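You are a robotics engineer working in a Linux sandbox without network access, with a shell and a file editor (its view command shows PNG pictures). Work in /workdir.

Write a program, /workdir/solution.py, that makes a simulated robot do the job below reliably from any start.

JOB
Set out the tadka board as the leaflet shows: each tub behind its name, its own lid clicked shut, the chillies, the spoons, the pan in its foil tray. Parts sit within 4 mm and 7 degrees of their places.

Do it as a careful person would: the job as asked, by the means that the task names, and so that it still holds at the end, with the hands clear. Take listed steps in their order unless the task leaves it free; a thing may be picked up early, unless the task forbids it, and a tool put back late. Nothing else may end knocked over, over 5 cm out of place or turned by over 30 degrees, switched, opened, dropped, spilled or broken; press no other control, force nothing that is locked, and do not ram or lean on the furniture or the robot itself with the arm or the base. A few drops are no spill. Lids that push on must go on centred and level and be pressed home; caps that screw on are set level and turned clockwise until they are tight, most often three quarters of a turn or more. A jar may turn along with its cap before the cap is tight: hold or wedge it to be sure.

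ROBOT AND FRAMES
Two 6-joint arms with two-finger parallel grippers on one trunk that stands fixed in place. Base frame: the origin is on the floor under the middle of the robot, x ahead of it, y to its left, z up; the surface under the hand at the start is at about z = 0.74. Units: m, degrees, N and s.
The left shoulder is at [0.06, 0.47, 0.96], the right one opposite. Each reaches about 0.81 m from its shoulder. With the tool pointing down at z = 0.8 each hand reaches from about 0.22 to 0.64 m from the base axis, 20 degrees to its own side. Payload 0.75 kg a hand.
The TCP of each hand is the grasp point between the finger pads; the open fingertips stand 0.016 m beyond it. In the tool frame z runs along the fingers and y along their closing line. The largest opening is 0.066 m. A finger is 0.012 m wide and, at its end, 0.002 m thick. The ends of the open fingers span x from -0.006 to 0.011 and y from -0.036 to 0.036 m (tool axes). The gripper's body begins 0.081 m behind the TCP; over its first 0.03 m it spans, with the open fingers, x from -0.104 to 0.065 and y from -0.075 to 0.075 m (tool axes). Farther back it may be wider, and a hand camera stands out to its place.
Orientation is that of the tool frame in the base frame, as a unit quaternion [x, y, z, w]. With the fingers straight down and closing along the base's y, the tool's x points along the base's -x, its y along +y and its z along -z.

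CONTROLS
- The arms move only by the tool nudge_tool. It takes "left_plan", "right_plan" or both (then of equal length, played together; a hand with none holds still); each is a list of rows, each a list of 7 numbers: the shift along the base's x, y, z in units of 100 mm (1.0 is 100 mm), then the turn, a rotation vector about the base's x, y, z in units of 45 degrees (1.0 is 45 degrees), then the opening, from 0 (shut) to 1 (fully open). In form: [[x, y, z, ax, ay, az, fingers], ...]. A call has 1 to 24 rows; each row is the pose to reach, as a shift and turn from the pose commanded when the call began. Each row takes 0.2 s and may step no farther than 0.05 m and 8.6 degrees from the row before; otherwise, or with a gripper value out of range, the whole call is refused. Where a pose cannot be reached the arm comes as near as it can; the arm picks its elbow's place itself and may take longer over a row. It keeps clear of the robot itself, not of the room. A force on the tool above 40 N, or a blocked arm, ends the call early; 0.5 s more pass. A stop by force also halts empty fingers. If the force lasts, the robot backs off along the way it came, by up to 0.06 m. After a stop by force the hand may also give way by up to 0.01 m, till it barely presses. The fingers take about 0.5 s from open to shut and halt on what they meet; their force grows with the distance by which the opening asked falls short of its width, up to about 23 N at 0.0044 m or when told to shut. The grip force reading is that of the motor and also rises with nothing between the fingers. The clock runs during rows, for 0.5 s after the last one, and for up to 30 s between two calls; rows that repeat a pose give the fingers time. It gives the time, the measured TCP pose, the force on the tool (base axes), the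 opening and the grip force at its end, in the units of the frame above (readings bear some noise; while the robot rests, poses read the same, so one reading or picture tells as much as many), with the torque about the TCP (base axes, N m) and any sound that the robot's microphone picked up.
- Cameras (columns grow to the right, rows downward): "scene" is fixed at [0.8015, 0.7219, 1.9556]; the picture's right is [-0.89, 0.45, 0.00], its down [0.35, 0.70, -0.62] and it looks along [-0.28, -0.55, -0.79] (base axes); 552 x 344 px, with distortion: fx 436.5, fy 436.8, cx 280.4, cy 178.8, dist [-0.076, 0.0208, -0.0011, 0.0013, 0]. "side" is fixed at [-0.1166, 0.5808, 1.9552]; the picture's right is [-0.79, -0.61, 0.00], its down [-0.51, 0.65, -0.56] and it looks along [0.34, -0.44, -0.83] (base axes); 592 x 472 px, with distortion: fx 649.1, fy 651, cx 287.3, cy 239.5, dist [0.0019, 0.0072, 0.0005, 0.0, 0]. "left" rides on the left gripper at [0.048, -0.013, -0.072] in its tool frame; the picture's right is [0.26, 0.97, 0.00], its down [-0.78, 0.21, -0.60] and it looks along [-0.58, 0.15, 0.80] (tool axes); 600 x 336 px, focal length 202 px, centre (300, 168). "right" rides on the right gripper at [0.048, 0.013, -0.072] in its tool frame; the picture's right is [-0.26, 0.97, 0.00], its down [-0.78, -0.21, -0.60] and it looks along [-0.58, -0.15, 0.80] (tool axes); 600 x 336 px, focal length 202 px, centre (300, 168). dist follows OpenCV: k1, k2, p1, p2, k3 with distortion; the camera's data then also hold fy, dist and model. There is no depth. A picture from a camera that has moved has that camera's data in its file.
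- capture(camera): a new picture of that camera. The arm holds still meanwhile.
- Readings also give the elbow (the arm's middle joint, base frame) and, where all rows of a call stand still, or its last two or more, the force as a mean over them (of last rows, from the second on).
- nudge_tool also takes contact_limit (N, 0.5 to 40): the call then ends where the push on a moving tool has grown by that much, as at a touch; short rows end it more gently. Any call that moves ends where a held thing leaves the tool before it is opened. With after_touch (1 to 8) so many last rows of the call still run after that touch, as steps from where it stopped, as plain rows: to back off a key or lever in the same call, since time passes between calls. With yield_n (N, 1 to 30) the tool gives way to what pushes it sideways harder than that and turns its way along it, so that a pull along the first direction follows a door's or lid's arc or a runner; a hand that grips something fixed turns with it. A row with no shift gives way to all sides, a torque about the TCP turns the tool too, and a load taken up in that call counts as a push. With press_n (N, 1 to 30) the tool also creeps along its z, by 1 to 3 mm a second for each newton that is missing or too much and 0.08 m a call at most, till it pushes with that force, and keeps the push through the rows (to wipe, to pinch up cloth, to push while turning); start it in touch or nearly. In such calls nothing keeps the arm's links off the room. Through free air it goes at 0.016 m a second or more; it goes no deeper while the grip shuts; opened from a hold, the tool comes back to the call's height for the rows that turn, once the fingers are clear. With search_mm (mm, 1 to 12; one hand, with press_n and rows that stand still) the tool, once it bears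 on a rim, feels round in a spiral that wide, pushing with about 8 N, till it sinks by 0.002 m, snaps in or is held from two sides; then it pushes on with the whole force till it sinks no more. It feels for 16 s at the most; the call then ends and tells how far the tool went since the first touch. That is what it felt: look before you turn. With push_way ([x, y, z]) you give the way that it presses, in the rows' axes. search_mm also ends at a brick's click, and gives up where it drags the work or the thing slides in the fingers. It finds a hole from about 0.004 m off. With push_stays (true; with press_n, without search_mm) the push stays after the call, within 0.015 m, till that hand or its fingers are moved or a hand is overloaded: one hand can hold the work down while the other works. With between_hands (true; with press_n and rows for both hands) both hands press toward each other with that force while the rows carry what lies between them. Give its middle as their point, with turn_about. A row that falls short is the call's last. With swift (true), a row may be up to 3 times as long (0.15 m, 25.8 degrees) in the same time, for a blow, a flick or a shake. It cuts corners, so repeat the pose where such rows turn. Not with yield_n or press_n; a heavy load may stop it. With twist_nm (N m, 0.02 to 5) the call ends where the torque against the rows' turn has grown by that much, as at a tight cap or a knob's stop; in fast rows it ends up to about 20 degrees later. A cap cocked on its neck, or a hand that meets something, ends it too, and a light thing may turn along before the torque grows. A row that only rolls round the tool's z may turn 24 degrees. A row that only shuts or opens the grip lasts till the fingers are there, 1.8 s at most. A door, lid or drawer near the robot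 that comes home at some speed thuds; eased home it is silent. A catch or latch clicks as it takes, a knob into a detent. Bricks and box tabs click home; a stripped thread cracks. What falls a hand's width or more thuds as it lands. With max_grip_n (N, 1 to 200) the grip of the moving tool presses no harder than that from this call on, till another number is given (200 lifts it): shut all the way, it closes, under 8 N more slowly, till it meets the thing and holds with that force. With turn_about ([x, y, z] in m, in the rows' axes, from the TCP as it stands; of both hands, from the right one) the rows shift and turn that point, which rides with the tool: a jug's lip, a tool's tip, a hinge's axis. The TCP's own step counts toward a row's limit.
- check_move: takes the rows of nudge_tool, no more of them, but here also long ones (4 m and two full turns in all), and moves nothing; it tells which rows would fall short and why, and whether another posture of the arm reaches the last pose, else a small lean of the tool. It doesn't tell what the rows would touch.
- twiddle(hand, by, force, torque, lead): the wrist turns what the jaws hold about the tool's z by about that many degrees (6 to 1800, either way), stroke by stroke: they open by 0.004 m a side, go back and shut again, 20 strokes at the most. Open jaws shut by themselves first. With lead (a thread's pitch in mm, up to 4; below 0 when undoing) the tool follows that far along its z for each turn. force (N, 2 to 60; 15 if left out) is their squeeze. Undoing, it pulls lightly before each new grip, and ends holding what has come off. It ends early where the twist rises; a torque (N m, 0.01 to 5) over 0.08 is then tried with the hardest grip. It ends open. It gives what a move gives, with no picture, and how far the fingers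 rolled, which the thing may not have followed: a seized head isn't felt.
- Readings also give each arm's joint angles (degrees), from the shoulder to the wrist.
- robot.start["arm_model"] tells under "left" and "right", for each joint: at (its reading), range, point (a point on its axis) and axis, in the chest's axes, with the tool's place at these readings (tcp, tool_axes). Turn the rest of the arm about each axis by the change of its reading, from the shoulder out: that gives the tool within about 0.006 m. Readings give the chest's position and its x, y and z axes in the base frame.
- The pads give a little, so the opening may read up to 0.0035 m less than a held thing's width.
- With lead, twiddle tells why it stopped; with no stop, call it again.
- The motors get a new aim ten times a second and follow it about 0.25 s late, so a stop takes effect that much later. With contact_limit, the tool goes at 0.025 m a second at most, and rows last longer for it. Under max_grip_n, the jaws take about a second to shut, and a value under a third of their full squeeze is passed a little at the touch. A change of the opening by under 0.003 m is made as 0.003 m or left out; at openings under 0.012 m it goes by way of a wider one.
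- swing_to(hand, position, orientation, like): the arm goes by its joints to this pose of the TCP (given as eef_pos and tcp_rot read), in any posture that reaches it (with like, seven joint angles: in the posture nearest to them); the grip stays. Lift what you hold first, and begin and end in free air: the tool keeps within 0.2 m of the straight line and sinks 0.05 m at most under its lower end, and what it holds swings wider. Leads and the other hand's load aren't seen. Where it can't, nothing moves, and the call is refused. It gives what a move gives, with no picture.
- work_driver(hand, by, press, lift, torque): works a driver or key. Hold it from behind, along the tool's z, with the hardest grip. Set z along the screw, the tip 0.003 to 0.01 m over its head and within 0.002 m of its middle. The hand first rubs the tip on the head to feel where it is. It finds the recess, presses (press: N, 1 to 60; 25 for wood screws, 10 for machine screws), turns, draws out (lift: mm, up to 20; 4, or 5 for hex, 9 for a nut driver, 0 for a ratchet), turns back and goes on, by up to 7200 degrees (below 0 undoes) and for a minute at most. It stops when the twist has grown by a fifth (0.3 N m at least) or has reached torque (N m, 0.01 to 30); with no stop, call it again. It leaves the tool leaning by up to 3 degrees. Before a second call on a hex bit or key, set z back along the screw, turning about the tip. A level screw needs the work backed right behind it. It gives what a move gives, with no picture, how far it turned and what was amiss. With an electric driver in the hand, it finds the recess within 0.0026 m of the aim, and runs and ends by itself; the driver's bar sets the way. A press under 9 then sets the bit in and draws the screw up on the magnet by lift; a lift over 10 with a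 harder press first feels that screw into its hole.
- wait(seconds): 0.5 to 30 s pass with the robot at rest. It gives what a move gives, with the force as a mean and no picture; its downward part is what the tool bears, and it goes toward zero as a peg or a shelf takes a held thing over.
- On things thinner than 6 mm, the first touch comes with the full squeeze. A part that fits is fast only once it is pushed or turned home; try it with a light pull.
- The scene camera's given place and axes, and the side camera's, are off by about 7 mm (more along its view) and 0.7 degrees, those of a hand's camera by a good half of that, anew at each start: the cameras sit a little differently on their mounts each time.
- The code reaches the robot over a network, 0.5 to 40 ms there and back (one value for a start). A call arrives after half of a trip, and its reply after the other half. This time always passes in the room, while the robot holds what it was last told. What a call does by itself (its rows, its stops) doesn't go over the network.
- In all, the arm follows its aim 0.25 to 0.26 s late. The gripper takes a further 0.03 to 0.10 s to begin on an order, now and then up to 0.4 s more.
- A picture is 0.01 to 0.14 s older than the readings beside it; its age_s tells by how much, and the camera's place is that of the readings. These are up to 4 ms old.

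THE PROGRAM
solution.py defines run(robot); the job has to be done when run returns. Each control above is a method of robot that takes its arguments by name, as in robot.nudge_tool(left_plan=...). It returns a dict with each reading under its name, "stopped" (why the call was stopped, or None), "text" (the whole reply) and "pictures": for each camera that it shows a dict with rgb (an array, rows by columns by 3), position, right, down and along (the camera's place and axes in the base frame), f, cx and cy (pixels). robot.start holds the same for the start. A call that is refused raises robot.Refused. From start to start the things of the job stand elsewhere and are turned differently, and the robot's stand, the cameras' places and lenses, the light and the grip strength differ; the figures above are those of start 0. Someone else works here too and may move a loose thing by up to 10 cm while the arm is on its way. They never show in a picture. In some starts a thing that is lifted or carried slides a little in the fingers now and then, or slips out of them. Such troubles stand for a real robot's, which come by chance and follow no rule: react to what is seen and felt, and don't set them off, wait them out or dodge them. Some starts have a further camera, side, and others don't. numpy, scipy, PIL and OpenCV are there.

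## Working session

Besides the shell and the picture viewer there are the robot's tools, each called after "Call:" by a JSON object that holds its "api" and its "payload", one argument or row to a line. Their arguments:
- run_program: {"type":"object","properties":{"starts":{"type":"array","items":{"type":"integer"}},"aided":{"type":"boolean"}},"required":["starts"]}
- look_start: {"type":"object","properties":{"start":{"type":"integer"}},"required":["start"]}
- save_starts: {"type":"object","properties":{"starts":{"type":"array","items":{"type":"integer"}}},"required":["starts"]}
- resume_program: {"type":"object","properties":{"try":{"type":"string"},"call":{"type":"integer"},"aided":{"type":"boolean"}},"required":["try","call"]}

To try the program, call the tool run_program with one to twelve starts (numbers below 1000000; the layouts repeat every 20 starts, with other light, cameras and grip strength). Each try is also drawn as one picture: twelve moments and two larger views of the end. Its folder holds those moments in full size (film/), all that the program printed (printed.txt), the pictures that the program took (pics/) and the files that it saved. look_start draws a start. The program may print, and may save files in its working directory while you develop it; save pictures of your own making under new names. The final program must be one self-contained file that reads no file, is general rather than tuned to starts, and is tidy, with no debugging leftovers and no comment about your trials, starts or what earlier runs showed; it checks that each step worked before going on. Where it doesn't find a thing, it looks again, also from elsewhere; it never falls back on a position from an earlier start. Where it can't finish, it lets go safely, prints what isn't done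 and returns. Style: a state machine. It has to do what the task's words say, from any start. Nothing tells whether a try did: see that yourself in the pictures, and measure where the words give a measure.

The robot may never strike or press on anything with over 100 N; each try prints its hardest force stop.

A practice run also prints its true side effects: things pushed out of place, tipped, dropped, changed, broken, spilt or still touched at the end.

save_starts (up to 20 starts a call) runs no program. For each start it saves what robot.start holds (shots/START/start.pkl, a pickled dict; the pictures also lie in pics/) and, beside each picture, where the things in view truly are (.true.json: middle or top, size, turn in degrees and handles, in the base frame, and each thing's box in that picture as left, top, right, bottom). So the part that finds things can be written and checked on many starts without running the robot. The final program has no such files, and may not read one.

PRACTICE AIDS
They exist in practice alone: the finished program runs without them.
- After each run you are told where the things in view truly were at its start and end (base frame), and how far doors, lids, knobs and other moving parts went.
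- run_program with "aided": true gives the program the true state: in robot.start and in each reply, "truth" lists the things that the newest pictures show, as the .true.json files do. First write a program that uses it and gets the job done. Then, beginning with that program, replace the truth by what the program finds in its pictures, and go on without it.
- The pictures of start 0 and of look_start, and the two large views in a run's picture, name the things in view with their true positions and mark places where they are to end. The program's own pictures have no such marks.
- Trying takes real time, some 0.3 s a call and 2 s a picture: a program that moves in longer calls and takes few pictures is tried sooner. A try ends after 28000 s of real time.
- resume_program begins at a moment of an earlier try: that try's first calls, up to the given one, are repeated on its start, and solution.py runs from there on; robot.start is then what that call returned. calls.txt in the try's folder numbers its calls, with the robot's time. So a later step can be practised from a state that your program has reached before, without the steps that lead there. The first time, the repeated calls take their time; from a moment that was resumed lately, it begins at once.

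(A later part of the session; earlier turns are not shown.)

```bash
cd /workdir; ls; cat src/60_job.py
```

```text
__pycache__
dev
exp
log.txt
pics
runs
shots
solution.py
src
src_v1
src_v2
src_v3
start0
tools
view


# ----------------------------------------------------------------------------------------------
# The job, as a state machine.
# ----------------------------------------------------------------------------------------------
class State(enum.Enum):
    SURVEY = "look over the table, calibrate the arms and find the things"
    BRING_BOARD = "slide the board to where both hands reach it well"
    CHOOSE = "take up the next part of the leaflet"
    FIND = "look for a part that is not where it was thought to be"
    PLAN = "choose the hand, the grasp and the way"
    APPROACH = "go over the part and look at it from close by"
    GRASP = "take the part"
    CARRY = "bring it over its place"
    SET_DOWN = "lower it into its place and let go"
    PRESS = "press a lid till it clicks"
    ALIGN = "turn a shut tub till its label faces the front"
    COAX = "work the foil tray down into its recess"
    CHECK = "see that the part sits where it should"
    INSPECT = "look the whole board over"
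    RECOVER = "come to a safe stand after a setback"
    UNTANGLE = "swing the arms out of a posture that they can't leave otherwise"
    FINISH = "take the hands away and report"
    END = "nothing more"


# Places of the right tool (x, y, z, heading, lean) that between them show its half of the table.
LOOKOUTS = ((0.37, -0.11, 1.00, 20, 10), (0.43, -0.09, 0.94, 80, 15), (0.41, -0.15, 0.93, -20, 30),
            (0.47, -0.11, 0.93, 45, 25), (0.31, -0.33, 0.97, 0, 5), (0.42, -0.33, 0.96, 0, 15),
            (0.54, -0.33, 0.96, 0, 20), (0.51, -0.43, 0.96, 80, 15), (0.51, -0.27, 0.96, -70, 15),
            (0.55, -0.31, 0.96, 140, 5))
PARKED = (0.30, -0.40, 1.05, -20, 0)
PRESS_FORCES, PRESS_GAPE = (10, 16, 22, 28, 34), 20 * MM
POKE_FORCES, POKE_WEIGHT = (1.4, 1.8, 2.2, 2.2, 2.2), 2.5
NUDGES = np.array([(0, 0), (0, 1.2), (0, -1.2), (0, 2.4), (0, -2.4), (1.6, 0), (-1.6, 0), (0, 3.6), (0, -3.6)]) * MM
MOST_TRIES = 9


def mirrored(hand, x, y, z, heading, lean):
    side = -SIDES[hand]
    return pose((x, side * y, z), tool_rotation(side * heading * DEG, lean * DEG))


class Job:
    def __init__(self, robot):
        self.robot = robot
        self.calibration = Calibration(robot.start)
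        self.arms = [Arm(robot, hand, self.calibration) for hand in SIDES]
        self.scene = Scene(self.calibration)
        self.part = self.transfer = self.held = self.taken = None
        self.tries = collections.Counter()

    def run(self):
        state = State.SURVEY
        while state is not State.END:
            try:
                state = getattr(self, state.name.lower())()
            except (Setback, self.robot.Refused) as setback:
                print(f"Setback on trying to {state.value} ({self.part.name if self.part else 'board'}): {setback}")
                self.tries[State.RECOVER] += 1
                state = self.after_setback(state, setback)

    def after_setback(self, state, setback):
        if state is State.FINISH:
            return State.END
        if self.tries[State.RECOVER] > 60:
            return State.FINISH
        if state is State.RECOVER:
            return State.UNTANGLE
        only_shifted = isinstance(setback, Slip) and self.held is not None and self.holds()
        return State.CARRY if only_shifted else State.RECOVER

    # Moving and looking -----------------------------------------------------------------------
    def way(self, arm, target):
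        carried = [] if self.held is None else [self.part]
        load = apply(self.held, self.part.load) if carried else ()
        solids = self.scene.supports() + self.scene.obstacles(*carried)
        return route(arm, arm.tool, target, solids, max(arm.width, arm.opening), load)

    def travel(self, arm, target):
        arm.limber_up()
        way = self.way(arm, target)
        if way is None:
            raise Setback("there is no clear way")
        arm.move(*way, stride=0.035 if self.held is None else 0.025)

    def park(self, *arms):
        for arm in arms:
            target = mirrored(arm.hand, *PARKED)
            if norm(arm.tool[:3, 3] - target[:3, 3]) > 0.03:
                self.travel(arm, target)

    def take_turn(self, arm):
        """Gives the table to this arm, with its fingers open."""
        self.park(*(other for other in self.arms if other is not arm))
        arm.opening = FULL_OPENING

    def look(self, arm):
        view = arm.view(arm.picture(), arm.q)
        self.scene.watch_board(view)
        return view

    def viewer(self, point):
        """The arm that is at work, or else the nearer one."""
        return self.transfer.arm if self.transfer else min(self.arms, key=lambda arm: norm(point - shoulder(arm.hand)))

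    def look_at(self, point, heading, distance=0.2, leans=(20, 35, 5)):
        """A view of the point from as near this heading as it can be had: a list of one or none."""
        arm = self.viewer(point)
        self.take_turn(arm)
        for turn, lean in itertools.product((0, 20, -20, 40, -40, 60, -60), leans):
            tool = viewpoint(point, heading + turn * DEG, lean * DEG, distance)
            if slack(arm.joints(tool)) > 12 * DEG and self.way(arm, tool):
                self.travel(arm, tool)
                return [self.look(arm)]
        return []

    def side_views(self, part):
        """Views of the whole part from two sides."""
        point, distance = (apply(part.place, 0.02 * UP), 0.19) if part.large else (part.centre, 0.17)
        outward = math.atan2(*(point - shoulder(self.viewer(point).hand))[1::-1])
        return [view for turn in (-45, 45) for view in self.look_at(point, outward + turn * DEG, distance, (20, 30, 5))]

    def tour(self):
        """Views of the whole table, each time from somewhat other places."""
        self.tries[State.SURVEY] += 1
        offset = 0.03 * min(1, self.tries[State.SURVEY] - 1) * bearings(2.4 * self.tries[State.SURVEY])
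        views = []
        for arm in sorted(self.arms, key=lambda arm: -norm(arm.tool[:3, 3] - mirrored(arm.hand, *PARKED)[:3, 3])):
            self.take_turn(arm)
            shots = []
            for lookout in LOOKOUTS:
                tool = shifted(mirrored(arm.hand, *lookout), offset)
                while slack(arm.joints(tool)) < 10 * DEG and tool[0, 3] > 0.3:
                    tool = shifted(tool, 0.01 * unit((shoulder(arm.hand) - tool[:3, 3]) * (1, 1, 0)))
                if self.way(arm, tool):
                    self.travel(arm, tool)
                    shots.append((arm.picture(), arm.q))
            if self.tries[State.SURVEY] == 1:
                arm.calibrate_mount([picture for picture, _ in shots])
            for shot in shots:
                views.append(arm.view(*shot))
                self.scene.watch_board(views[-1])
        for view in views:
            view.camera = self.calibration.camera(view.hand, view.q)
        return views

    # Holding a part ---------------------------------------------------------------------------
    def holds(self):
        arm, part = self.transfer.arm, self.part
        least, most = max(0.4 * part.girth, part.girth - 6 * MM), min(part.gape - 4 * MM, part.girth + 9 * MM)
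        return arm.grip > 0.6 and least < arm.width < most

    def way_in(self, nudge=(0.0, 0.0)):
        """The tool's poses on the held part's way into its target."""
        if not self.holds():
            raise Setback("it has slipped out")
        target = self.scene.board.place @ shifted(self.transfer.target, (*nudge, 0))
        return target @ np.array(self.part.way_in(self.transfer.target)) @ inverse(self.held)

    def see_held(self, lifted=True):
        """Looks how the part lies in the fingers now."""
        arm, part = self.transfer.arm, self.part
        part.place = arm.tool @ self.held
        view = self.look(arm)
        tool, tip = arm.tool, apply(arm.tool, FINGERTIP)
        guesses, leeway = part.in_grip(tool, tool @ self.taken, lifted)

        def best_fit(*slides):
            return max((fit_outline([view], part.shape, raised(guess, -slide), leeway, tip, 20, tries=3)
                        for guess in guesses for slide in slides), key=lambda fit: fit.merit)

        fit = best_fit(0.0)
        if lifted and fit.share < 0.55:
            slid = best_fit(SLIDE, 1.8 * SLIDE)
            fit = slid if slid.share > 0.7 else fit
        if fit.share > 0.6 and fit.seen > 12:
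            self.held = inverse(tool) @ fit.place
            if isinstance(part, Tub):
                turn = part.label_turn(fit.place, [view], [])
                if part.legible and abs(turn) < 25 * DEG:
                    self.held = self.held @ pose(rotation=rot_z(turn))

    def lower(self, nudge):
        """Lowers the part till it is in or stands on something; gives its height over its target."""
        arm = self.transfer.arm
        tools = self.way_in(nudge)
        sunk = 0.0
        for tool, most_over in zip(tools[1:], itertools.chain([self.part.first_touch], itertools.repeat(8 * MM))):
            for _ in range(4):
                with contextlib.suppress(Slip):
                    arm.move(raised(tool, sunk), stride=0.007, free=False)
                    break
                sunk = 0.0
            if not self.holds():
                return 0.0
            over = arm.tool[2, 3] - tool[2, 3]
            if over > most_over:
                break
            sunk = max(0.0, sunk - 0.7 * over)
        return arm.tool[2, 3] - tools[-1][2, 3] + self.part.drop

    def let_go(self, arm, gape):
        """Opens the fingers, but not so far that they wedge between other things, and draws them back."""
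        arm.set_opening(gape, rows=2)
        self.held = None
        if arm.width < gape - 4 * MM:
            loose = self.part.girth + 3 * MM if self.part in self.scene.parts else 0.0
            arm.set_opening(max(loose, arm.width - 3 * MM))
        self.calibration.loosen_board(0.5 * MM)
        arm.move(*(arm.within_reach(backed(arm.tool, length)) for length in (0.015, STANDOFF)), stride=0.02)

    def in_place(self, part):
        """Tells whether the part sits well; after several tries, whether it sits well enough."""
        strict = self.tries[part] < 3 and self.tries[part, State.COAX] < len(POKE_FORCES)
        return part.sits(self.scene.board.place, strict)

    def worth_coaxing(self, part):
        return part.jammed(self.scene.board.place) and self.tries[part, State.COAX] < len(POKE_FORCES)

    def examine(self, part, views, second_look=True):
        """Fits a part where it was left, with more views if it seems gone or amiss; tells whether it is there."""
        scene, left_at, was_in_place = self.scene, part.place, self.in_place(part)
        found = scene.refit(part, views)
        if second_look and (not found or was_in_place and not self.in_place(part)):
            part.place = left_at
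            views = self.side_views(part)[::-1] + views
            found = scene.refit(part, views)
        if not found:
            part.lose()
            return False
        tub = part.base if isinstance(part, Lid) and part.shut else part
        if isinstance(tub, Tub) and not tub.legible and scene.on_board(tub.place):
            scene.refit(part, self.look_at(tub.centre, yaw_of(tub.place) + math.pi / 2, 0.15, (30, 40, 20)) + views)
        return True

    def label_askew(self, part, most=3.5 * DEG):
        """By how much the tub under a shut lid has to be turned back; 0 if it stands well enough."""
        if not (isinstance(part, Lid) and part.shut and self.tries[part, State.ALIGN] < 4):
            return 0.0
        turn = wrap(yaw_of(self.scene.board.place) - yaw_of(part.base.place))
        return turn * (abs(turn) > most)

    def reach_round(self, arm, tool, gape):
        arm.set_opening(gape)
        arm.move(backed(tool, 0.022), tool, stride=0.015, free=False)
        blocked = (inverse(tool) @ arm.tool)[2, 3] < -5 * MM
        if blocked or not (arm.settle(tool, 1.6 * MM, 2 * MM, 2) or arm.settle(tool, 3 * MM, 3.5 * MM, 1)):
            raise Setback("the fingers did not get round it")

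    def lift(self, tool):
        """Lifts the held part a little; a spoon that sticks in its slot is put back."""
        arm, before = self.transfer.arm, self.transfer.arm.tool
        with contextlib.suppress(Slip):
            arm.move(raised(tool, 0.02), stride=0.012, free=False)
        rise, pull = arm.tool[2, 3] - before[2, 3], -arm.reply[arm.hand + "_contact_force"][2]
        if isinstance(self.part, Spoon) and rise < 13 * MM and pull > 5.5:
            with contextlib.suppress(Slip):
                arm.move(before, stride=0.008, free=False)
            self.held = None
            raise Setback("it sticks in its slot")

    # The states -------------------------------------------------------------------------------
    def survey(self):
        views = self.tour()
        if self.scene.board.place is None:
            return State.SURVEY if self.tries[State.SURVEY] < 3 else State.FINISH
        self.scene.search_all(views)
        self.scene.guess_facets()
        self.scene.fence_off()
        return State.CHOOSE

    def bring_board(self):
        board = self.scene.board
        self.tries[State.BRING_BOARD] += 1
        if self.tries[State.BRING_BOARD] > 1:
            self.park(*self.arms[1:])
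            self.look_at(board.place[:3, 3] + (0, 0.02, 0), -50 * DEG, 0.26)
        planner = BoardPlanner(self.scene, self.arms)
        way = planner.way()
        grips = way and planner.grips(way)
        if not grips:
            self.tries[State.BRING_BOARD] = MOST_TRIES
            return State.CHOOSE
        grasps, way = grips
        self.take_turn(self.arms[0])
        for arm, grasp in zip(self.arms, grasps):
            arm.opening = FULL_OPENING
            self.travel(arm, backed(board.place @ grasp, STANDOFF))
            self.look(arm)
        if norm(twist_between(way[0], board.place)[3:]) > 8 * MM:
            return State.CHOOSE
        for arm, grasp in zip(self.arms, grasps):
            arm.set_opening(board.gape)
            arm.move(board.place @ grasp, stride=0.015, free=False)
            if not arm.settle(board.place @ grasp, 3.5 * MM, 3.5 * MM, tries=3):
                raise Setback("the fingers did not get round its wall")
        for arm in self.arms:
            arm.set_opening(0.0, rows=2, max_grip_n=30)
            if arm.width < 3 * MM:
                raise Setback("the fingers missed its wall")
        grasps = [inverse(way[0]) @ arm.tool for arm in self.arms]
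        move_together(self.arms, [np.array(way[1:]) @ grasp for grasp in grasps])
        for arm in self.arms:
            arm.relax()
        felt = blend(*(arm.tool @ inverse(grasp) for arm, grasp in zip(self.arms, grasps)), 0.5)
        self.calibration.loosen_board(8 * MM, felt)
        self.scene.board_moved(self.calibration.board)
        for arm in self.arms:
            arm.set_opening(board.gape, rows=2)
        for arm in self.arms:
            self.let_go(arm, board.gape)
            arm.set_opening(FULL_OPENING)
            self.look(arm)
        return State.CHOOSE

    def open_parts(self):
        """The parts of the leaflet's first unfinished step that can still be done."""
        for step in self.scene.steps:
            parts = [part for part in step if not part.done and self.tries[part] < MOST_TRIES
                     and (part.base is None or part.base.done)]
            if parts:
                return parts
        return []

    def choose(self):
        self.transfer = self.part = None
        for thing in (*self.scene.parts, self.scene.holder):
            if thing.place is None and self.tries[thing, State.FIND] < 3:
                self.part = thing
                return State.FIND
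        if self.tries[State.BRING_BOARD] < MOST_TRIES and not any(part.done for part in self.scene.parts):
            return State.BRING_BOARD
        parts = self.open_parts()
        if not parts:
            return State.INSPECT
        self.part = min(parts, key=lambda part: self.tries[part, State.PLAN])
        if self.part.place is None:
            self.tries[self.part] = MOST_TRIES
            return State.CHOOSE
        return State.PLAN

    def find(self):
        thing = self.part
        self.tries[thing, State.FIND] += 1
        if thing.last_seen is not None:
            views, area = [], area_round(thing.last_seen, 0.15)
            for heading in (0, 70, -70):
                views += self.look_at(thing.last_seen, heading * DEG, 0.27)
            self.scene.search(thing, views, area)
            thing.last_seen = None
        else:
            self.scene.search_all(self.tour())
        if thing.place is not None:
            self.tries[thing, State.FIND] = 0
        return State.CHOOSE

    def plan(self):
        self.tries[self.part, State.PLAN] += 1
        if self.tries[self.part] >= MOST_TRIES or self.tries[self.part, State.PLAN] > 3 * MOST_TRIES:
            self.tries[self.part] = MOST_TRIES
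            return State.CHOOSE
        self.transfer = Planner(self.scene, self.arms, self.part).plan()
        if self.transfer is None:
            if self.tries[self.part] % 3 == 1:
                self.part.lose()
            if self.tries[self.part] == 4:
                self.part.last_seen = None
            raise Setback("no grasp will do")
        return State.APPROACH

    def approach(self):
        arm, part, scene = self.transfer.arm, self.part, self.scene
        planned = part.place
        views = self.side_views(part) if part.large else []
        self.take_turn(arm)
        self.travel(arm, backed(part.place @ self.transfer.grasp, STANDOFF))
        views.insert(0, self.look(arm))
        if not scene.refit(part, views):
            part.lose()
            return State.CHOOSE
        if self.in_place(part):
            return State.CHECK
        if self.worth_coaxing(part):
            return State.COAX
        if not scene.check_neighbours(part, views[0]):
            return State.CHOOSE
        change = twist_between(planned, part.place)
        as_planned = norm(change[3:]) < 8 * MM and norm(change[:3]) < 10 * DEG
        tool = part.place @ self.transfer.grasp
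        clear = ease(arm, tool[None], part.gape, [], scene.obstacles(part, part.base)).any()
        return State.GRASP if as_planned and clear else State.PLAN

    def grasp(self):
        arm, part, grasp = self.transfer.arm, self.part, self.transfer.grasp
        self.tries[part] += 1
        self.tries[part, State.COAX] = 0
        tool = part.place @ grasp
        self.reach_round(arm, tool, part.gape)
        if isinstance(part, Foil) and self.tries[part, State.GRASP] < 3:
            part.take(arm, part.FACET_WIDTH)
            if arm.width > part.FACET_WIDTH:
                self.tries[part, State.GRASP] += 1
                self.tries[part] -= 1
                self.let_go(arm, part.gape)
                part.place = part.place @ pose(rotation=rot_z(part.FACET / 3))
                return State.PLAN
        else:
            part.take(arm)
        self.tries[part, State.GRASP] = 0
        if not self.holds() or abs(arm.width - part.girth) > part.girth_range:
            raise Setback("the fingers missed it")
        off = twist_between(np.eye(4), inverse(arm.tool) @ tool) * (0, 1, 0, 1, 0, 1)
        self.held = self.taken = twisted(inverse(grasp), off, np.zeros(3))
        if len(part.swivels) > 1:
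            self.see_held(lifted=False)
            self.taken, part.place = self.held, arm.tool @ self.held
        self.transfer.origin = inverse(self.scene.board.place) @ part.place
        self.lift(tool)
        return State.CARRY

    def carry(self):
        self.travel(self.transfer.arm, raised(self.way_in()[0], 12 * MM))
        return State.SET_DOWN

    def set_down(self):
        arm, part = self.transfer.arm, self.part
        for nudge in NUDGES:
            for _ in range(3):
                self.see_held()
                above = self.way_in(nudge)[0]
                near = norm(twist_between(arm.tool, above)[3:]) < 3 * MM
                arm.settle(above)
                if near:
                    break
            if self.lower(nudge) < part.stuck_above:
                if isinstance(part, Chilli):
                    arm.settle(self.way_in(nudge)[-1], 1.2 * MM, 1.2 * MM, 2)
                part.place = self.scene.board.place @ self.transfer.target
                self.let_go(arm, part.gape)
                return State.CHECK
            arm.move(above, stride=0.008, free=False)
        raise Setback("it does not go in")

    def press(self):
        arm, lid = self.transfer.arm, self.part
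        self.tries[lid] += 1
        top = apply(lid.place, lid.HEIGHT * UP)
        outward = math.atan2(*(top - shoulder(arm.hand))[1::-1])
        turns, leans = np.radians(list(itertools.product((0, 20, -20), (0, 10, 20, 30, 40, 50)))).T
        tools = np.array([pose(top, tool_rotation(outward + turn, lean)) @ pose(-FINGER_EDGES[1])
                          for turn, lean in zip(turns, leans)])
        scores = ease(arm, tools, PRESS_GAPE, [], self.scene.obstacles(lid, lid.base)) * np.exp(-turns ** 2 - leans)
        if not scores.any():
            raise Setback("the fingers can't get at it")
        tool = tools[scores.argmax()]
        arm.opening, arm.clicked = PRESS_GAPE, False
        self.travel(arm, raised(tool, 0.02))
        arm.settle(raised(tool, 6 * MM), 1 * MM, 2 * MM)
        arm.move(raised(tool, -3 * MM), stride=0.006, free=False)
        for force in PRESS_FORCES:
            arm.push_down(tool, force)
            lid.shut = arm.clicked
            if lid.shut:
                break
        arm.move(tool, raised(tool, 0.02), backed(tool, STANDOFF), stride=0.02, free=False)
        self.calibration.loosen_board(1 * MM)
        lid.place = raised(lid.place, -2 * MM * lid.shut)
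        return State.CHECK

    def align(self):
        lid, turn = self.part, self.label_askew(self.part)
        self.tries[lid, State.ALIGN] += 1
        scores = Planner(self.scene, self.arms, lid).eases(lid.place) * lid.liking
        if not scores.any():
            raise Setback("the fingers can't get at it")
        hand, grasp = np.unravel_index(scores.argmax(), scores.shape)
        arm = self.transfer.arm = self.arms[hand]
        self.take_turn(arm)
        self.travel(arm, backed(lid.place @ lid.tools[grasp], STANDOFF))
        self.look(arm)
        self.reach_round(arm, lid.place @ lid.tools[grasp], lid.gape)
        lid.take(arm)
        arm.move(spun(arm.tool, turn, lid.centre), stride=0.005, free=False)
        self.let_go(arm, lid.gape)
        lid.base.place = lid.base.place @ pose(rotation=rot_z(turn))
        return State.CHECK

    def coax(self):
        foil, scene = self.part, self.scene
        force = POKE_FORCES[self.tries[foil, State.COAX]]
        self.tries[foil, State.COAX] += 1
        options = [(arm, skew, np.array([foil.poke(*spot, skew) for spot in foil.POKES]))
                   for arm in self.arms for skew in (0, -15, 15, -30, 30)]
        scores = [ease(arm, scene.board.place @ pokes[:, -1], 0.0, [], scene.obstacles(foil)).min() / (15 + abs(skew))
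                  for arm, skew, pokes in options]
        if not any(scores):
            raise Setback("the fingers can't get at it")
        arm, _, pokes = options[np.argmax(scores)]
        self.transfer.arm = arm
        self.take_turn(arm)
        self.travel(arm, raised(scene.board.place @ pokes[0, 0], 0.04))
        self.look(arm)
        arm.set_opening(0.0, rows=2, max_grip_n=10)
        for above, before, against in scene.board.place @ pokes:
            push = force * unit(against[:3, 3] - before[:3, 3])
            with contextlib.suppress(Slip):
                arm.move(above, raised(before, 6 * MM), stride=0.012, free=False)
                arm.settle(raised(before, 3.5 * MM), 1.5 * MM, 0.7 * MM, 2)
                arm.move(before, free=False)
                arm.move(against, stride=0.003, free=False, push=push - POKE_WEIGHT * UP)
                arm.move(raised(against, 4.5 * MM), stride=0.01, free=False, push=push)
            with contextlib.suppress(Slip):
                arm.move(raised(before, 4.5 * MM), above, stride=0.008, free=False)
        self.calibration.loosen_board(1 * MM)
        arm.move(raised(above, 0.04), stride=0.02)
        return State.CHECK

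    def check(self):
        arm, part = self.transfer.arm, self.part
        arm.set_opening(FULL_OPENING)
        views = [self.look(arm)]
        views = (self.side_views(part) if part.large else []) + views
        if not self.examine(part, views, second_look=not part.large):
            return State.CHOOSE
        if not self.in_place(part):
            return State.COAX if self.worth_coaxing(part) else State.PLAN
        if isinstance(part, Lid) and not part.shut:
            return State.PRESS if self.tries[part] < MOST_TRIES else State.CHOOSE
        if self.label_askew(part):
            return State.ALIGN
        part.done = True
        return State.CHOOSE

    def inspect(self):
        scene, board = self.scene, self.scene.board.place
        views = []
        for x, y in ((0.074, -0.03), (0.074, 0.06), (-0.073, -0.07), (-0.073, 0.07)):
            views += self.look_at(apply(board, (x, y, 0.02)), yaw_of(board) + math.pi / 2, 0.2, (30, 45, 15))
        self.tries[State.INSPECT] += 1
        covered = [part.base for part in scene.parts if part.done]
        for part in scene.parts:
            if part.done and part not in covered:
                self.tries[part] = 3
                part.done = self.examine(part, views) and self.in_place(part) and not self.label_askew(part, 6.5 * DEG)
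        return State.CHOOSE if self.open_parts() and self.tries[State.INSPECT] < 3 else State.FINISH

    def recover(self):
        part, transfer = self.part, self.transfer
        self.tries[part] += 1
        for arm in self.arms:
            arm.limber_up()
        if self.held is not None:
            if self.holds() and transfer.target is not transfer.origin:
                transfer.target = transfer.origin
                return State.CARRY
            if self.holds():
                self.lower(NUDGES[0])
            part.place, self.held = transfer.arm.tool @ self.held, None
            part.lose()
        for arm in self.arms:
            if arm.tool[2, 3] < 0.9:
                arm.relax()
                self.let_go(arm, min(FULL_OPENING, max(arm.opening, arm.width + 10 * MM)))
        return State.CHOOSE

    def untangle(self):
        for arm in self.arms:
            if arm.tool[2, 3] < 0.95:
                with contextlib.suppress(Setback):
                    arm.send([raised(arm.servo.aim, 0.1)])
                arm.swing_home()
        return State.RECOVER

    def finish(self):
        for arm in self.arms:
            arm.opening = FULL_OPENING
            self.park(arm)
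        return State.END


def run(robot):
    job = Job(robot)
    job.run()
    missing = [part.name for step in job.scene.steps for part in step if not part.done]
    print("Not done: " + ", ".join(missing) if missing else "The tadka board is set out.")
```

```bash
cd /workdir; cat src/26_things.py
```

```text
# ----------------------------------------------------------------------------------------------
# The things. Each has its frame in the middle of its foot, with z up as it stands in its place.
# ----------------------------------------------------------------------------------------------
ALL_ROUND = range(0, 360, 15)
LEANS = (-30, -15, 0, 10, 20, 30, 40)


def rings(*profile, count=48):
    """The cloud of a round body, from pairs of radius and height in mm."""
    around = bearings(np.arange(count) * 2 * math.pi / count)
    return np.vstack([(radius * around + height * UP) * MM for radius, height in profile])


def pod(*stations):
    """A cloud of oval rings across x, from their x, y, half width and half height in mm."""
    angles = np.arange(16) * math.pi / 8
    return np.vstack([np.c_[np.full(16, x), y + wide * np.cos(angles), 6 + high * np.sin(angles)]
                      for x, y, wide, high in stations]) * MM


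def solid_round(cloud):
    """The upright cylinder or the box that holds the cloud."""
    low, high = cloud.min(0), cloud.max(0)
    upright = low[2] == 0 and np.hypot(cloud[:, 0], cloud[:, 1]).max() < high[0] + 0.1 * MM
    return Solid(pose((low + high) / 2 * (1, 1, 0) + low * UP), high - low, upright)


@dataclass
class Grasp:
    """The tool's pose in a thing's frame, and how little that way of taking it is liked."""
    tool: np.ndarray
    cost: float = 0.0


def pinches(point, headings, leans=LEANS, best_lean=15, depth=0.0, cost=0.0):
    """Grasps of a point; lengths are in mm and angles in degrees."""
    return [Grasp(pinch(np.array(point) * MM, heading * DEG, lean * DEG, depth * MM),
                  cost + ((lean - best_lean) / 50) ** 2) for heading in headings for lean in leans]


@dataclass
class Rest:
    """A way to lie: the pose over a point of the support, the yaws to try, and the likely supports.
    Below the height `hidden` it is not seen; a fit may fall short of the usual share by `allowance`."""
    attitude: np.ndarray
    yaws: int
    heights: tuple = (MAT_TOP, TABLE, BOARD_TOP)
    period: float = 2 * math.pi
    hidden: float = -1.0
    allowance: float = 0.0


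class Thing:
    """Something to be seen and kept clear of. `place` is its pose, or None while that is unknown."""
    clouds = ()                                 # its convex pieces
    paint, step, spacing = PLAIN, EITHER, 3 * MM
    rests = (Rest(np.eye(4), 1),)
    typical_eye = UP                            # whence its outline is typical
    grain = 4 * MM                              # the step of a search for it
    leeway = spread([0, 0, 8 * DEG], [4 * MM, 4 * MM, 1.5 * MM])
    least_share = 0.5
    grasps = ()
    seats = ()                                  # ways in which it may sit in its place, in the board's frame
    lookalikes = ()                             # turns, in degrees, that leave most of its outline the same

    def __init__(self, name):
        self.tools = np.array([grasp.tool for grasp in self.grasps])
        self.liking = np.exp([-grasp.cost for grasp in self.grasps])
        self.name, self.place, self.last_seen, self.on_board = name, None, None, False
        self.body = [solid_round(cloud) for cloud in self.clouds]
        self.points = np.vstack(self.clouds)
        low, high = self.points.min(0), self.points.max(0)
        self.middle, self.reach = (low + high) / 2, norm(high - low) / 2

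    @property
    def centre(self):
        return apply(self.place, self.middle)

    def shape(self, eye):
        return Outline(self.paint).silhouette(self.clouds, eye, self.spacing, self.step)

    def margin(self, fit):
        """By how much the share of the outline that a fit has matched is more than enough."""
        return fit.matched / (fit.seen + 10) - self.least_share if fit.painted > 0.35 else -1.0

    def accepts(self, fit):
        return self.margin(fit) > 0

    def solids(self):
        return [] if self.place is None else [solid.placed(self.place) for solid in self.body]

    def lose(self):
        if self.place is not None:
            self.place, self.last_seen, self.on_board = None, np.r_[self.centre[:2], BOARD_TOP], False


class Board(Thing):
    """It is taken by the walls between its holes and its edges."""
    clouds = (lattice((-145, 145), (-130, 130), (-26, 0)), lattice((-135.4, -10.8), (11, 93), (0, 6.2)),
              lattice((-135.3, -10.9), (103, 124.8), (0, 36)))
    rests = (Rest(np.eye(4), 60, (BOARD_TOP,)),)
    grain = 10 * MM
    leeway = spread([3 * DEG, 3 * DEG, 5 * DEG], 10 * MM)
    least_share = 0.6
    grasps = [grasp for point, heading in (((-140.5, -60, -7), 90), ((-73, -126.5, -7), 0),
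                                           *(((138.7, y, -7), 90) for y in (-68, 12, 92)),
                                           *(((x, 122.2, -7), 0) for x in (38, 110)))
              for grasp in pinches(point, (heading, heading + 180))]
    gape = 30 * MM

    def shape(self, eye):
        return board_shape(eye)


class Mat(Thing):
    clouds = (lattice((-160, 160), (-125, 125), (0, 9)),)
    rests = (Rest(np.eye(4), 120, (TABLE,), math.pi),)

    def shape(self, eye):
        return Outline(PALE).rectangle(-0.16, 0.16, -0.125, 0.125, 9 * MM, 8 * MM)


class Holder(Thing):
    clouds = (lattice((-75, 75), (-13, 13), (0, 36)),)
    rests = (Rest(np.eye(4), 60, (MAT_TOP, TABLE), math.pi),)

    def shape(self, eye):
        outline = Outline(PALE).rectangle(-0.075, 0.075, -0.013, 0.013, 36 * MM, self.spacing)
        foot = Outline().rectangle(-0.075, 0.075, -0.013, 0.013, 0, self.spacing)
        facing = ((foot.points - eye) * foot.inward).sum(1) > 0.01
        return outline.add(foot.points[facing], foot.along[facing], foot.inward[facing])


class Part(Thing):
    """A thing that goes on the board: `goal` is its place in the board's frame, `base` what it needs there."""
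    girth, gape, squeeze = 0.0, 0.0, 12.0       # its width in the grip, the opening round it, the force
    girth_range = 9 * MM                        # by how much that width differs in a sound grasp
    socket = HOLE_DEPTH                         # how deep it goes into its place
    first_touch = 8 * MM                        # by how much the hand stays high if it lands on the rim
    stuck_above = 5.5 * MM                      # from what height above its place it counts as not in
    drop = -2 * MM                              # how far above its place the hand aims to let go
    swivels = (0,)                              # by how many degrees the shutting fingers may turn it
    any_yaw = large = toppled = False
    tolerance = 2.6 * MM

    def __init__(self, name, goal, base=None):
        super().__init__(name)
        self.goal, self.base = goal, base
        self.load = self.points[::1 + len(self.points) // 70]
        self.done = False

    def take(self, arm):
        arm.set_opening(0.0, rows=2, max_grip_n=self.squeeze)

    def in_grip(self, tool, place, lifted):
        """Guesses at its pose in the fingers that took it at this place, and how far off they may be."""
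        if lifted:
            guesses, leeway = [place], spread_along(tool[:3, :3], (1.2, 4, 1.2), (3, 0.6, 3))
        else:
            guesses = [spun(place, turn * DEG, apply(tool, FINGERTIP)) for turn in self.swivels]
            leeway = spread(0.5 * DEG, np.array([2, 2, 0.5]) * MM)
        leeway[2, 2] += (np.ptp(self.swivels) * DEG / 15) ** 2
        return guesses, leeway

    def grasp_liking(self, target):
        """How well each grasp suits the way into its goal."""
        return np.ones(len(self.tools))

    def way_in(self, target):
        """Its poses, as seen from the target, from just above that down into it."""
        mouth = max(self.drop, self.socket - 5.5 * MM)
        heights = np.linspace(mouth, self.drop, 1 + math.ceil((mouth - self.drop) / (11 * MM)))
        return [pose(height * target[2, :3]) for height in (self.socket + 4 * MM, *heights)]

    def miss(self, board):
        """How far it is from its goal: sideways, upward and by turn."""
        twist = twist_between(self.goal, inverse(board) @ self.place)
        return norm(twist[3:5]), twist[5], tilt_of(self.place) if self.any_yaw else norm(twist[:3])

    def jammed(self, board):
        return False

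    def sits(self, board, strict):
        sideways, upward, turn = self.miss(board)
        return (sideways < (self.tolerance if strict else 3.9 * MM) and abs(upward) < 4 * MM
                and turn < (4.5 if strict else 6.8) * DEG)


class RoundPart(Part):
    typical_eye = np.array([0.13, 0.0, 0.2])
    leeway = spread(0, [4 * MM, 4 * MM, 1.5 * MM])
    any_yaw = True


class Tub(RoundPart):
    """Its label faces -y. `legible` tells whether the last look showed the label."""
    clouds = (rings((18.6, 0), (20.1, 0.7), (20.75, 2.3), (20.75, 47.7)),)
    AROUND = bearings((np.arange(360) + 90.5) * DEG)
    WALL = 20.75 * MM * AROUND + (8 + 0.5 * np.arange(72))[:, None, None] * MM * UP
    END = rings(*[(radius, 0) for radius in (4, 8, 11, 14, 16.5)], count=24)
    ON_ITS_SIDE = pose((-23.85 * MM, 0, 20.75 * MM), rot_y(math.pi / 2))
    step = RISES
    least_share = 0.42
    grasps = [grasp for heading in ALL_ROUND
              for grasp in pinches((0, 0, 31), [heading], LEANS, 25, 6, wrap((heading - 90) * DEG) ** 2 / 6)]
    grasps += [Grasp(grasp.tool, 3.0) for grasp in pinches((0, 0, 29), ALL_ROUND, (-90, -48, -40, 48, 70, 95), depth=6)]
    girth, gape, squeeze = 41 * MM, 52 * MM, 30.0
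    any_yaw = legible = False
    tolerance = 3.5 * MM

    def __init__(self, colour):
        super().__init__(f"{SPICES[colour]} tub", pose((*WELLS[colour], -HOLE_DEPTH)))
        self.colour, self.paint = colour, PAINTS[colour]

    def sits(self, board, strict):
        return super().sits(board, strict) and (self.legible or not strict)

    @property
    def toppled(self):
        return tilt_of(self.place) > 45 * DEG

    def mouth_score(self, place, views, solids):
        """How much the views speak for the mouth being at the top: it is darker and less even than the bottom."""
        score, wall = 0.0, apply(place, self.WALL[::6, ::6].reshape(-1, 3))
        for view, (height, side) in itertools.product(views, ((0, -1), (47.7 * MM, 1))):
            end = apply(place, self.END + height * UP)
            facing, shown = side * place[:3, 2] @ unit(view.eye - end[0]), view.sees(end, solids)
            if facing > 0.25 and shown.mean() > 0.6:
                near = wall[(wall - apply(place, self.middle)) @ unit(view.eye - end[0]) > 12 * MM]
                inside, outside = (np.log(view.sample(view.rgb, view.project(at)) + 14) for at in (end[shown], near))
                unevenness = np.ptp(np.percentile(inside, [15, 85], axis=0), axis=0).mean()
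                darkness = (np.median(outside, 0) - np.median(inside, 0)).mean()
                score += side * facing * (unevenness + darkness - 1.2)
        return score

    def pattern(self):
        """How the points of the wall are meant to look: 1 for white, 0 for colour or ink."""
        ink = np.zeros((90, 600), np.uint8)
        cv2.putText(ink, SPICES[self.colour].upper(), (10, 70), cv2.FONT_HERSHEY_SIMPLEX, 2, 255, 8)
        x, y, wide, high = cv2.boundingRect(ink)
        half = round(32 * high / wide)
        name = cv2.resize(ink[y:y + high, x:x + wide], (100, 2 * half), interpolation=cv2.INTER_AREA)
        pattern = np.full(self.WALL.shape[:2], float(self.colour == "white"))
        pattern[21:51, 123:237] = 1
        pattern[36 - half:36 + half, 130:230] -= name[::-1] / 255
        return pattern

    def label_scores(self, place, view, solids):
        """For each degree of turn, how much the view speaks for the label lying there, or against it."""
        def soften(image, wide, high):
            return gaussian_filter(image, (2 * high, 2.76 * wide), mode=("nearest", "wrap"))

        wall, pattern = apply(place, self.WALL), self.pattern()
        sight = view.eye - wall[36]
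        facing = (unit(sight) * (self.AROUND @ place[:3, :3].T)).sum(1)
        pixel, squarest = norm(sight[0]) / view.focal / MM, max(0.2, facing.max())
        weights = view.sees(wall.reshape(-1, 3), solids, 0.0).reshape(pattern.shape)
        weights = weights * np.maximum(0, facing - 0.3 * squarest) * 0.18 / max(pixel, 0.5) ** 2
        level = np.log(view.sample(view.rgb, view.project(wall)).min(2) + 14)
        detail = np.clip(level - soften(level * weights, 4, 4) / (soften(weights, 4, 4) + 1e-8), -0.6, 0.6)
        model = 0.55 * (soften(pattern, 0.7 * pixel, 0.7 * pixel / squarest) - soften(pattern, 4, 4))
        gains, costs = np.fft.rfft(2 * weights * detail), np.fft.rfft(weights)
        shapes, sizes = np.fft.rfft(model).conj(), np.fft.rfft(model ** 2).conj()
        return np.max([np.fft.irfft((gains * np.roll(shapes, rise, 0) - costs * np.roll(sizes, rise, 0)).sum(0))
                       for rise in range(-6, 7, 2)], 0)

    def label_turn(self, place, views, solids):
        """By how much the tub is turned from this place; an unseen label lies where the views don't reach."""
        scores = sum((self.label_scores(place, view, solids) for view in views), np.zeros(360))
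        self.legible = scores.max() > 0.7
        if not self.legible:
            scores = gaussian_filter(scores, 25, mode="wrap") + 0.7 * (np.arange(360) == 0)
        return wrap(scores.argmax() * DEG)


class Lid(RoundPart):
    HEIGHT = 12.8 * MM
    SEAT = 38.3 * MM
    clouds = (rings((23.7, 0), (23.7, 11.6), (23.3, 12.4), (22.5, 12.8)),)
    step, spacing = RISES, 2.5 * MM
    grasps = pinches((0, 0, 5.5), ALL_ROUND)
    girth, gape, squeeze = 46.5 * MM, 58 * MM, 30.0
    socket, first_touch, stuck_above, drop = 9.5 * MM, 4.2 * MM, 3.8 * MM, -1 * MM

    def __init__(self, tub):
        super().__init__(f"{tub.colour} lid", raised(tub.goal, self.SEAT), tub)
        self.paint, self.shut = tub.paint, False

    def shape(self, eye):
        """Its edge does not show against its own tub."""
        outline = super().shape(eye)
        if self.place is None or self.base.place is None:
            return outline
        tub = self.base.body[0].placed(inverse(self.place) @ self.base.place)
        return outline[~tub.hides(eye, eye + 3 * (outline.points - eye), 0.0)]

    def sits(self, board, strict):
        """Till it is shut it has some play on its tub."""
        sideways, upward, tilt = self.miss(board)
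        return sideways < 12 * MM if self.shut else sideways < 4.8 * MM and abs(upward) < 4 * MM and tilt < 8 * DEG


class Chilli(Part):
    """Its tip points along +x. Where there is little room it is taken askew, and may turn in the grip."""
    clouds = (pod((-29.5, 3.4, 1.8, 1.7), (-28, 3.1, 5, 3.8), (-19, 1.1, 7.3, 4.8)),
              pod((-21, 1.2, 6.7, 4.5), (-12, 0.2, 9.6, 5.2), (-6, -0.5, 8.1, 5.2), (-1, -0.7, 5.8, 5)),
              pod((-3, -0.7, 5.8, 5), (8, -0.2, 8, 5), (18, 0.9, 5.3, 4.1), (30, 2.8, 0.9, 0.4)))
    paint, step, spacing = PAINTS["maroon"], RISES, 2.2 * MM
    rests, lookalikes = (Rest(np.eye(4), 24),), (180,)
    swivels = range(-54, 55, 9)
    grasps = [grasp for skew in (0, -12, 12, -24, 24, -36, 36)
              for grasp in pinches((-10, 0, 5), (skew, 180 + skew), cost=math.sqrt(abs(skew) / 25))]
    girth, gape, squeeze = 18.2 * MM, 36 * MM, 4.0
    socket, stuck_above, drop = TRAY_TOP - TRAY_FLOOR + 1 * MM, 9 * MM, 3.5 * MM

    def __init__(self, name, groove):
        super().__init__(name, pose((groove, GROOVE_Y, TRAY_FLOOR), rot_z(math.pi / 2)))


class Spoon(Part):
    """Its hollow faces -y. It is taken by the edges of its handle, with the fingers leaning clear of its bowl."""
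    spacing = 2.2 * MM
    typical_eye = np.array([0.0, -1.0, 0.1])
    leeway = spread([1.5 * DEG, 1.5 * DEG, 5 * DEG], [4 * MM, 4 * MM, 1.5 * MM])
    grasps = (pinches((0, 0, 47), [90], (31, 33), 45, 2, 0.3) + pinches((0, 0, 53), [90], (37, 41, 45, 55, 65), 45, 4)
              + pinches((0, 0, 66), [90], (47, 55, 65, 80, 95, 110, 125), 45, 4, 0.15))
    girth, gape, squeeze = 10 * MM, 19 * MM, 30.0
    girth_range = 1.7 * MM
    socket, first_touch, drop = RAIL_TOP - SLOT_FLOOR, 4 * MM, -1 * MM
    tolerance = 3.5 * MM

    def __init__(self, name, slot, length, radius, depth):
        self.bowl = pose((0, -0.7 * MM, (length - radius) * MM), rot_x(-math.pi / 2))
        self.radius = radius * MM
        cap = rings(*[(radius * math.cos(a), depth * math.sin(a)) for a in np.arange(5) * 21 * DEG], count=24)
        handle = [lattice((-half, half), (-1, 1), [z])
                  for half, z in ((5.8, 0), (6, 33), (4.2, length - 2 * radius + 1))]
        self.clouds = (np.vstack(handle), apply(self.bowl, cap))
        standing = Rest(pose((0, 0, 4 * MM), rot_z(math.pi)), 12, (MAT_TOP,), math.pi, 36 * MM, 0.08)
        face_up = pose((0, 0, 1 * MM), rot_x(math.atan2(depth - 1.7, length - radius) - math.pi / 2))
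        face_down = pose((0, 0, 1.7 * MM), rot_z(math.pi) @ rot_x(math.pi / 2))
        self.rests = (standing, *(Rest(shifted(attitude, [0, -self.bowl[2, 3], 0]), 48, allowance=-0.05)
                                  for attitude in (face_up, face_down)))
        super().__init__(name, pose((slot, SLOT_Y, SLOT_FLOOR)))
        self.body[1] = Solid(self.bowl, np.array([2 * radius, 2 * radius, depth]) * MM, True)

    def shape(self, eye):
        count = round(5 * self.radius / self.spacing) if eye[1] < 0 else 0
        hollow = Outline(Paint(contrast=0.08)).arc((0, 0, 0), self.radius, count, FALLS).placed(self.bowl)
        return hollow.silhouette(self.clouds, eye, self.spacing)

    def miss(self, board):
        """Its turn about the handle is left to the slot."""
        sideways, upward, turn = super().miss(board)
        return sideways, upward, tilt_of(self.place) if turn < 20 * DEG else turn


class Foil(RoundPart):
    """It is taken by a facet of its wall, gently. It fits its recess so tightly that it jams at a slant
    on its way in. So it is set down with a chosen side low, and that side is then poked from within."""
    clouds = (rings((60.5, 0), (60.5, 27)),)
    grasps = [Grasp(spun(grasp.tool, turn * DEG, np.zeros(3)), grasp.cost)
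              for turn in np.arange(16) * 22.5 for grasp in pinches((59, 0, 16.5), (-90, 90), best_lean=25)]
    girth, gape, squeeze, drop = 2.8 * MM, 24 * MM, 5.0, 1 * MM
    FACET, FACET_WIDTH = 22.5 * DEG, 3.35 * MM
    LOW_SIDE = 225 * DEG
    POKES = ((0, 7.4), (20, 6.8), (0, 6.6), (10, 6.6))          # degrees beside the low side, and mm high
    large = True
    tolerance = 3.3 * MM

    def __init__(self):
        super().__init__("foil tray", pose((*FOIL_SEAT, -HOLE_DEPTH)))
        self.seats = [self.goal, raised(self.goal, 10 * MM)]
        lows = self.LOW_SIDE + np.radians([0, 20, -20, 45, -45, 90, -90, 135, -135, 180])
        self.seats += [self.goal @ self.dipped(low, tilt, shift, 0) for low in lows
                       for tilt, shift in ((5.5, 0), (8.5, -3), (11, -10))]

    @staticmethod
    def dipped(side, tilt, shift, height):
        """Its pose with the edge on one side lowest, at this height and this far beyond its place."""
        low = bearings(side)
        return twisted(np.eye(4), np.r_[np.cross(UP, low) * tilt * DEG, (low * shift + UP * height) * MM], 0.06 * low)

    def take(self, arm, widest=math.inf):
        arm.nip(self.squeeze, widest)

    def in_grip(self, tool, place, lifted):
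        """It droops, and it swings sideways as its wall lines up with the fingers."""
        tip = apply(tool, FINGERTIP)
        near = unit(tip - place[:3, 3] - place[:3, 2] * ((tip - place[:3, 3]) @ place[:3, 2]))
        along = np.cross(place[:3, 2], near)
        guesses = [twisted(place, np.r_[-along * droop * DEG, along * swing * MM], tip)
                   for droop in (0, 3, 6) for swing in (-5, 0, 5)]
        return guesses, spread_along(np.array([near, along, place[:3, 2]]).T, (3, 3, 0.01), (1.2, 3, 2.5))

    def grasp_liking(self, target):
        """It is best held at the side that is to be low, and else close to that."""
        sides = unit(self.tools[:, :2] @ np.r_[FINGERTIP, 1]) @ target[:2, :2].T
        off = np.abs(wrap(np.arctan2(sides[:, 1], sides[:, 0]) - self.LOW_SIDE))
        return np.exp(-off / (35 * DEG)) * (off < 50 * DEG)

    def way_in(self, target):
        if norm(target[:3, 3] - self.goal[:3, 3]) > 1 * MM:
            return super().way_in(target)
        return [self.dipped(self.LOW_SIDE - yaw_of(target), 5, -4, height) for height in (24, 10, self.drop / MM)]

    def poke(self, beside, height, skew):
        """The shut fingers' poses above the wall's foot, before it and against it, in the board's frame.
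        They have to push well below the recess's rim, but must keep off the thin floor."""
        side = self.LOW_SIDE + beside * DEG
        out = bearings(side)
        rotation = tool_rotation(side + math.pi + skew * DEG, 0)
        rotation = from_rotvec(np.cross(out, UP) * (14 + abs(skew) / 3) * DEG) @ rotation
        height += 6 * (1 - math.cos(beside * DEG)) + abs(skew) / 35
        return np.array([self.goal @ pose((radius * out + level * UP) * MM, rotation) @ pose(-FINGER_EDGES[1])
                         for radius, level in ((47, 20), (51.5, height), (58.7, height))])

    def sits(self, board, strict):
        _, upward, tilt = self.miss(board)
        return super().sits(board, strict) and upward + 0.06 * tilt < (5.5 if strict else 7.5) * MM

    def jammed(self, board):
        """Tells whether its low side is in the recess, where it can be poked."""
        place = inverse(board @ self.goal) @ self.place
        return norm(place[:2, 3]) < 12 * MM and apply(place, 0.06 * bearings(self.LOW_SIDE))[2] < 5.5 * MM

    def shape(self, eye):
        if self.on_board and self.place is not None:
            return Outline(GREY_ON_WOOD).arc((0, 0, 27.6 * MM), 60.2 * MM, 96, RISES)
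        outline = Outline(PALE).arc((0, 0, 27.6 * MM), 60.2 * MM, 96)
        toward = math.atan2(eye[1], eye[0])
        outline.arc((0, 0, 5.5 * MM), 59 * MM, 30, middle=toward + math.pi, span=2.4)
        if math.hypot(eye[0], eye[1]) > 0.08:
            outline.arc((0, 0, 0), 59.6 * MM, 16, middle=toward, span=1.3)
        return outline


class Pan(Part):
    """Its handle points along +x."""
    clouds = (rings((47, 0), (53, 8), (53, 37)),
              np.vstack([lattice((70, 146), (-8.2, 8.2), (31, 43)), lattice((70, 146), (-10.2, 10.2), (33, 41))]))
    rests = (Rest(np.eye(4), 36),)
    lookalikes = range(8, 360, 8)
    grain = 6 * MM
    grasps = pinches((80, 0, 35), (0, 180), depth=3)
    girth, gape, squeeze = 21.5 * MM, 36 * MM, 30.0
    socket = 27 * MM
    large = True
    tolerance = 2.3 * MM

    def __init__(self, foil):
        super().__init__("pan", raised(foil.goal, 4.5 * MM) @ pose(rotation=rot_z(-math.pi / 2)), foil)

    def shape(self, eye):
        rim = Outline().arc((0, 0, 36.7 * MM), 50.4 * MM, 90, FALLS)
        return rim.silhouette(self.clouds[1:], eye, self.spacing, FALLS)
```

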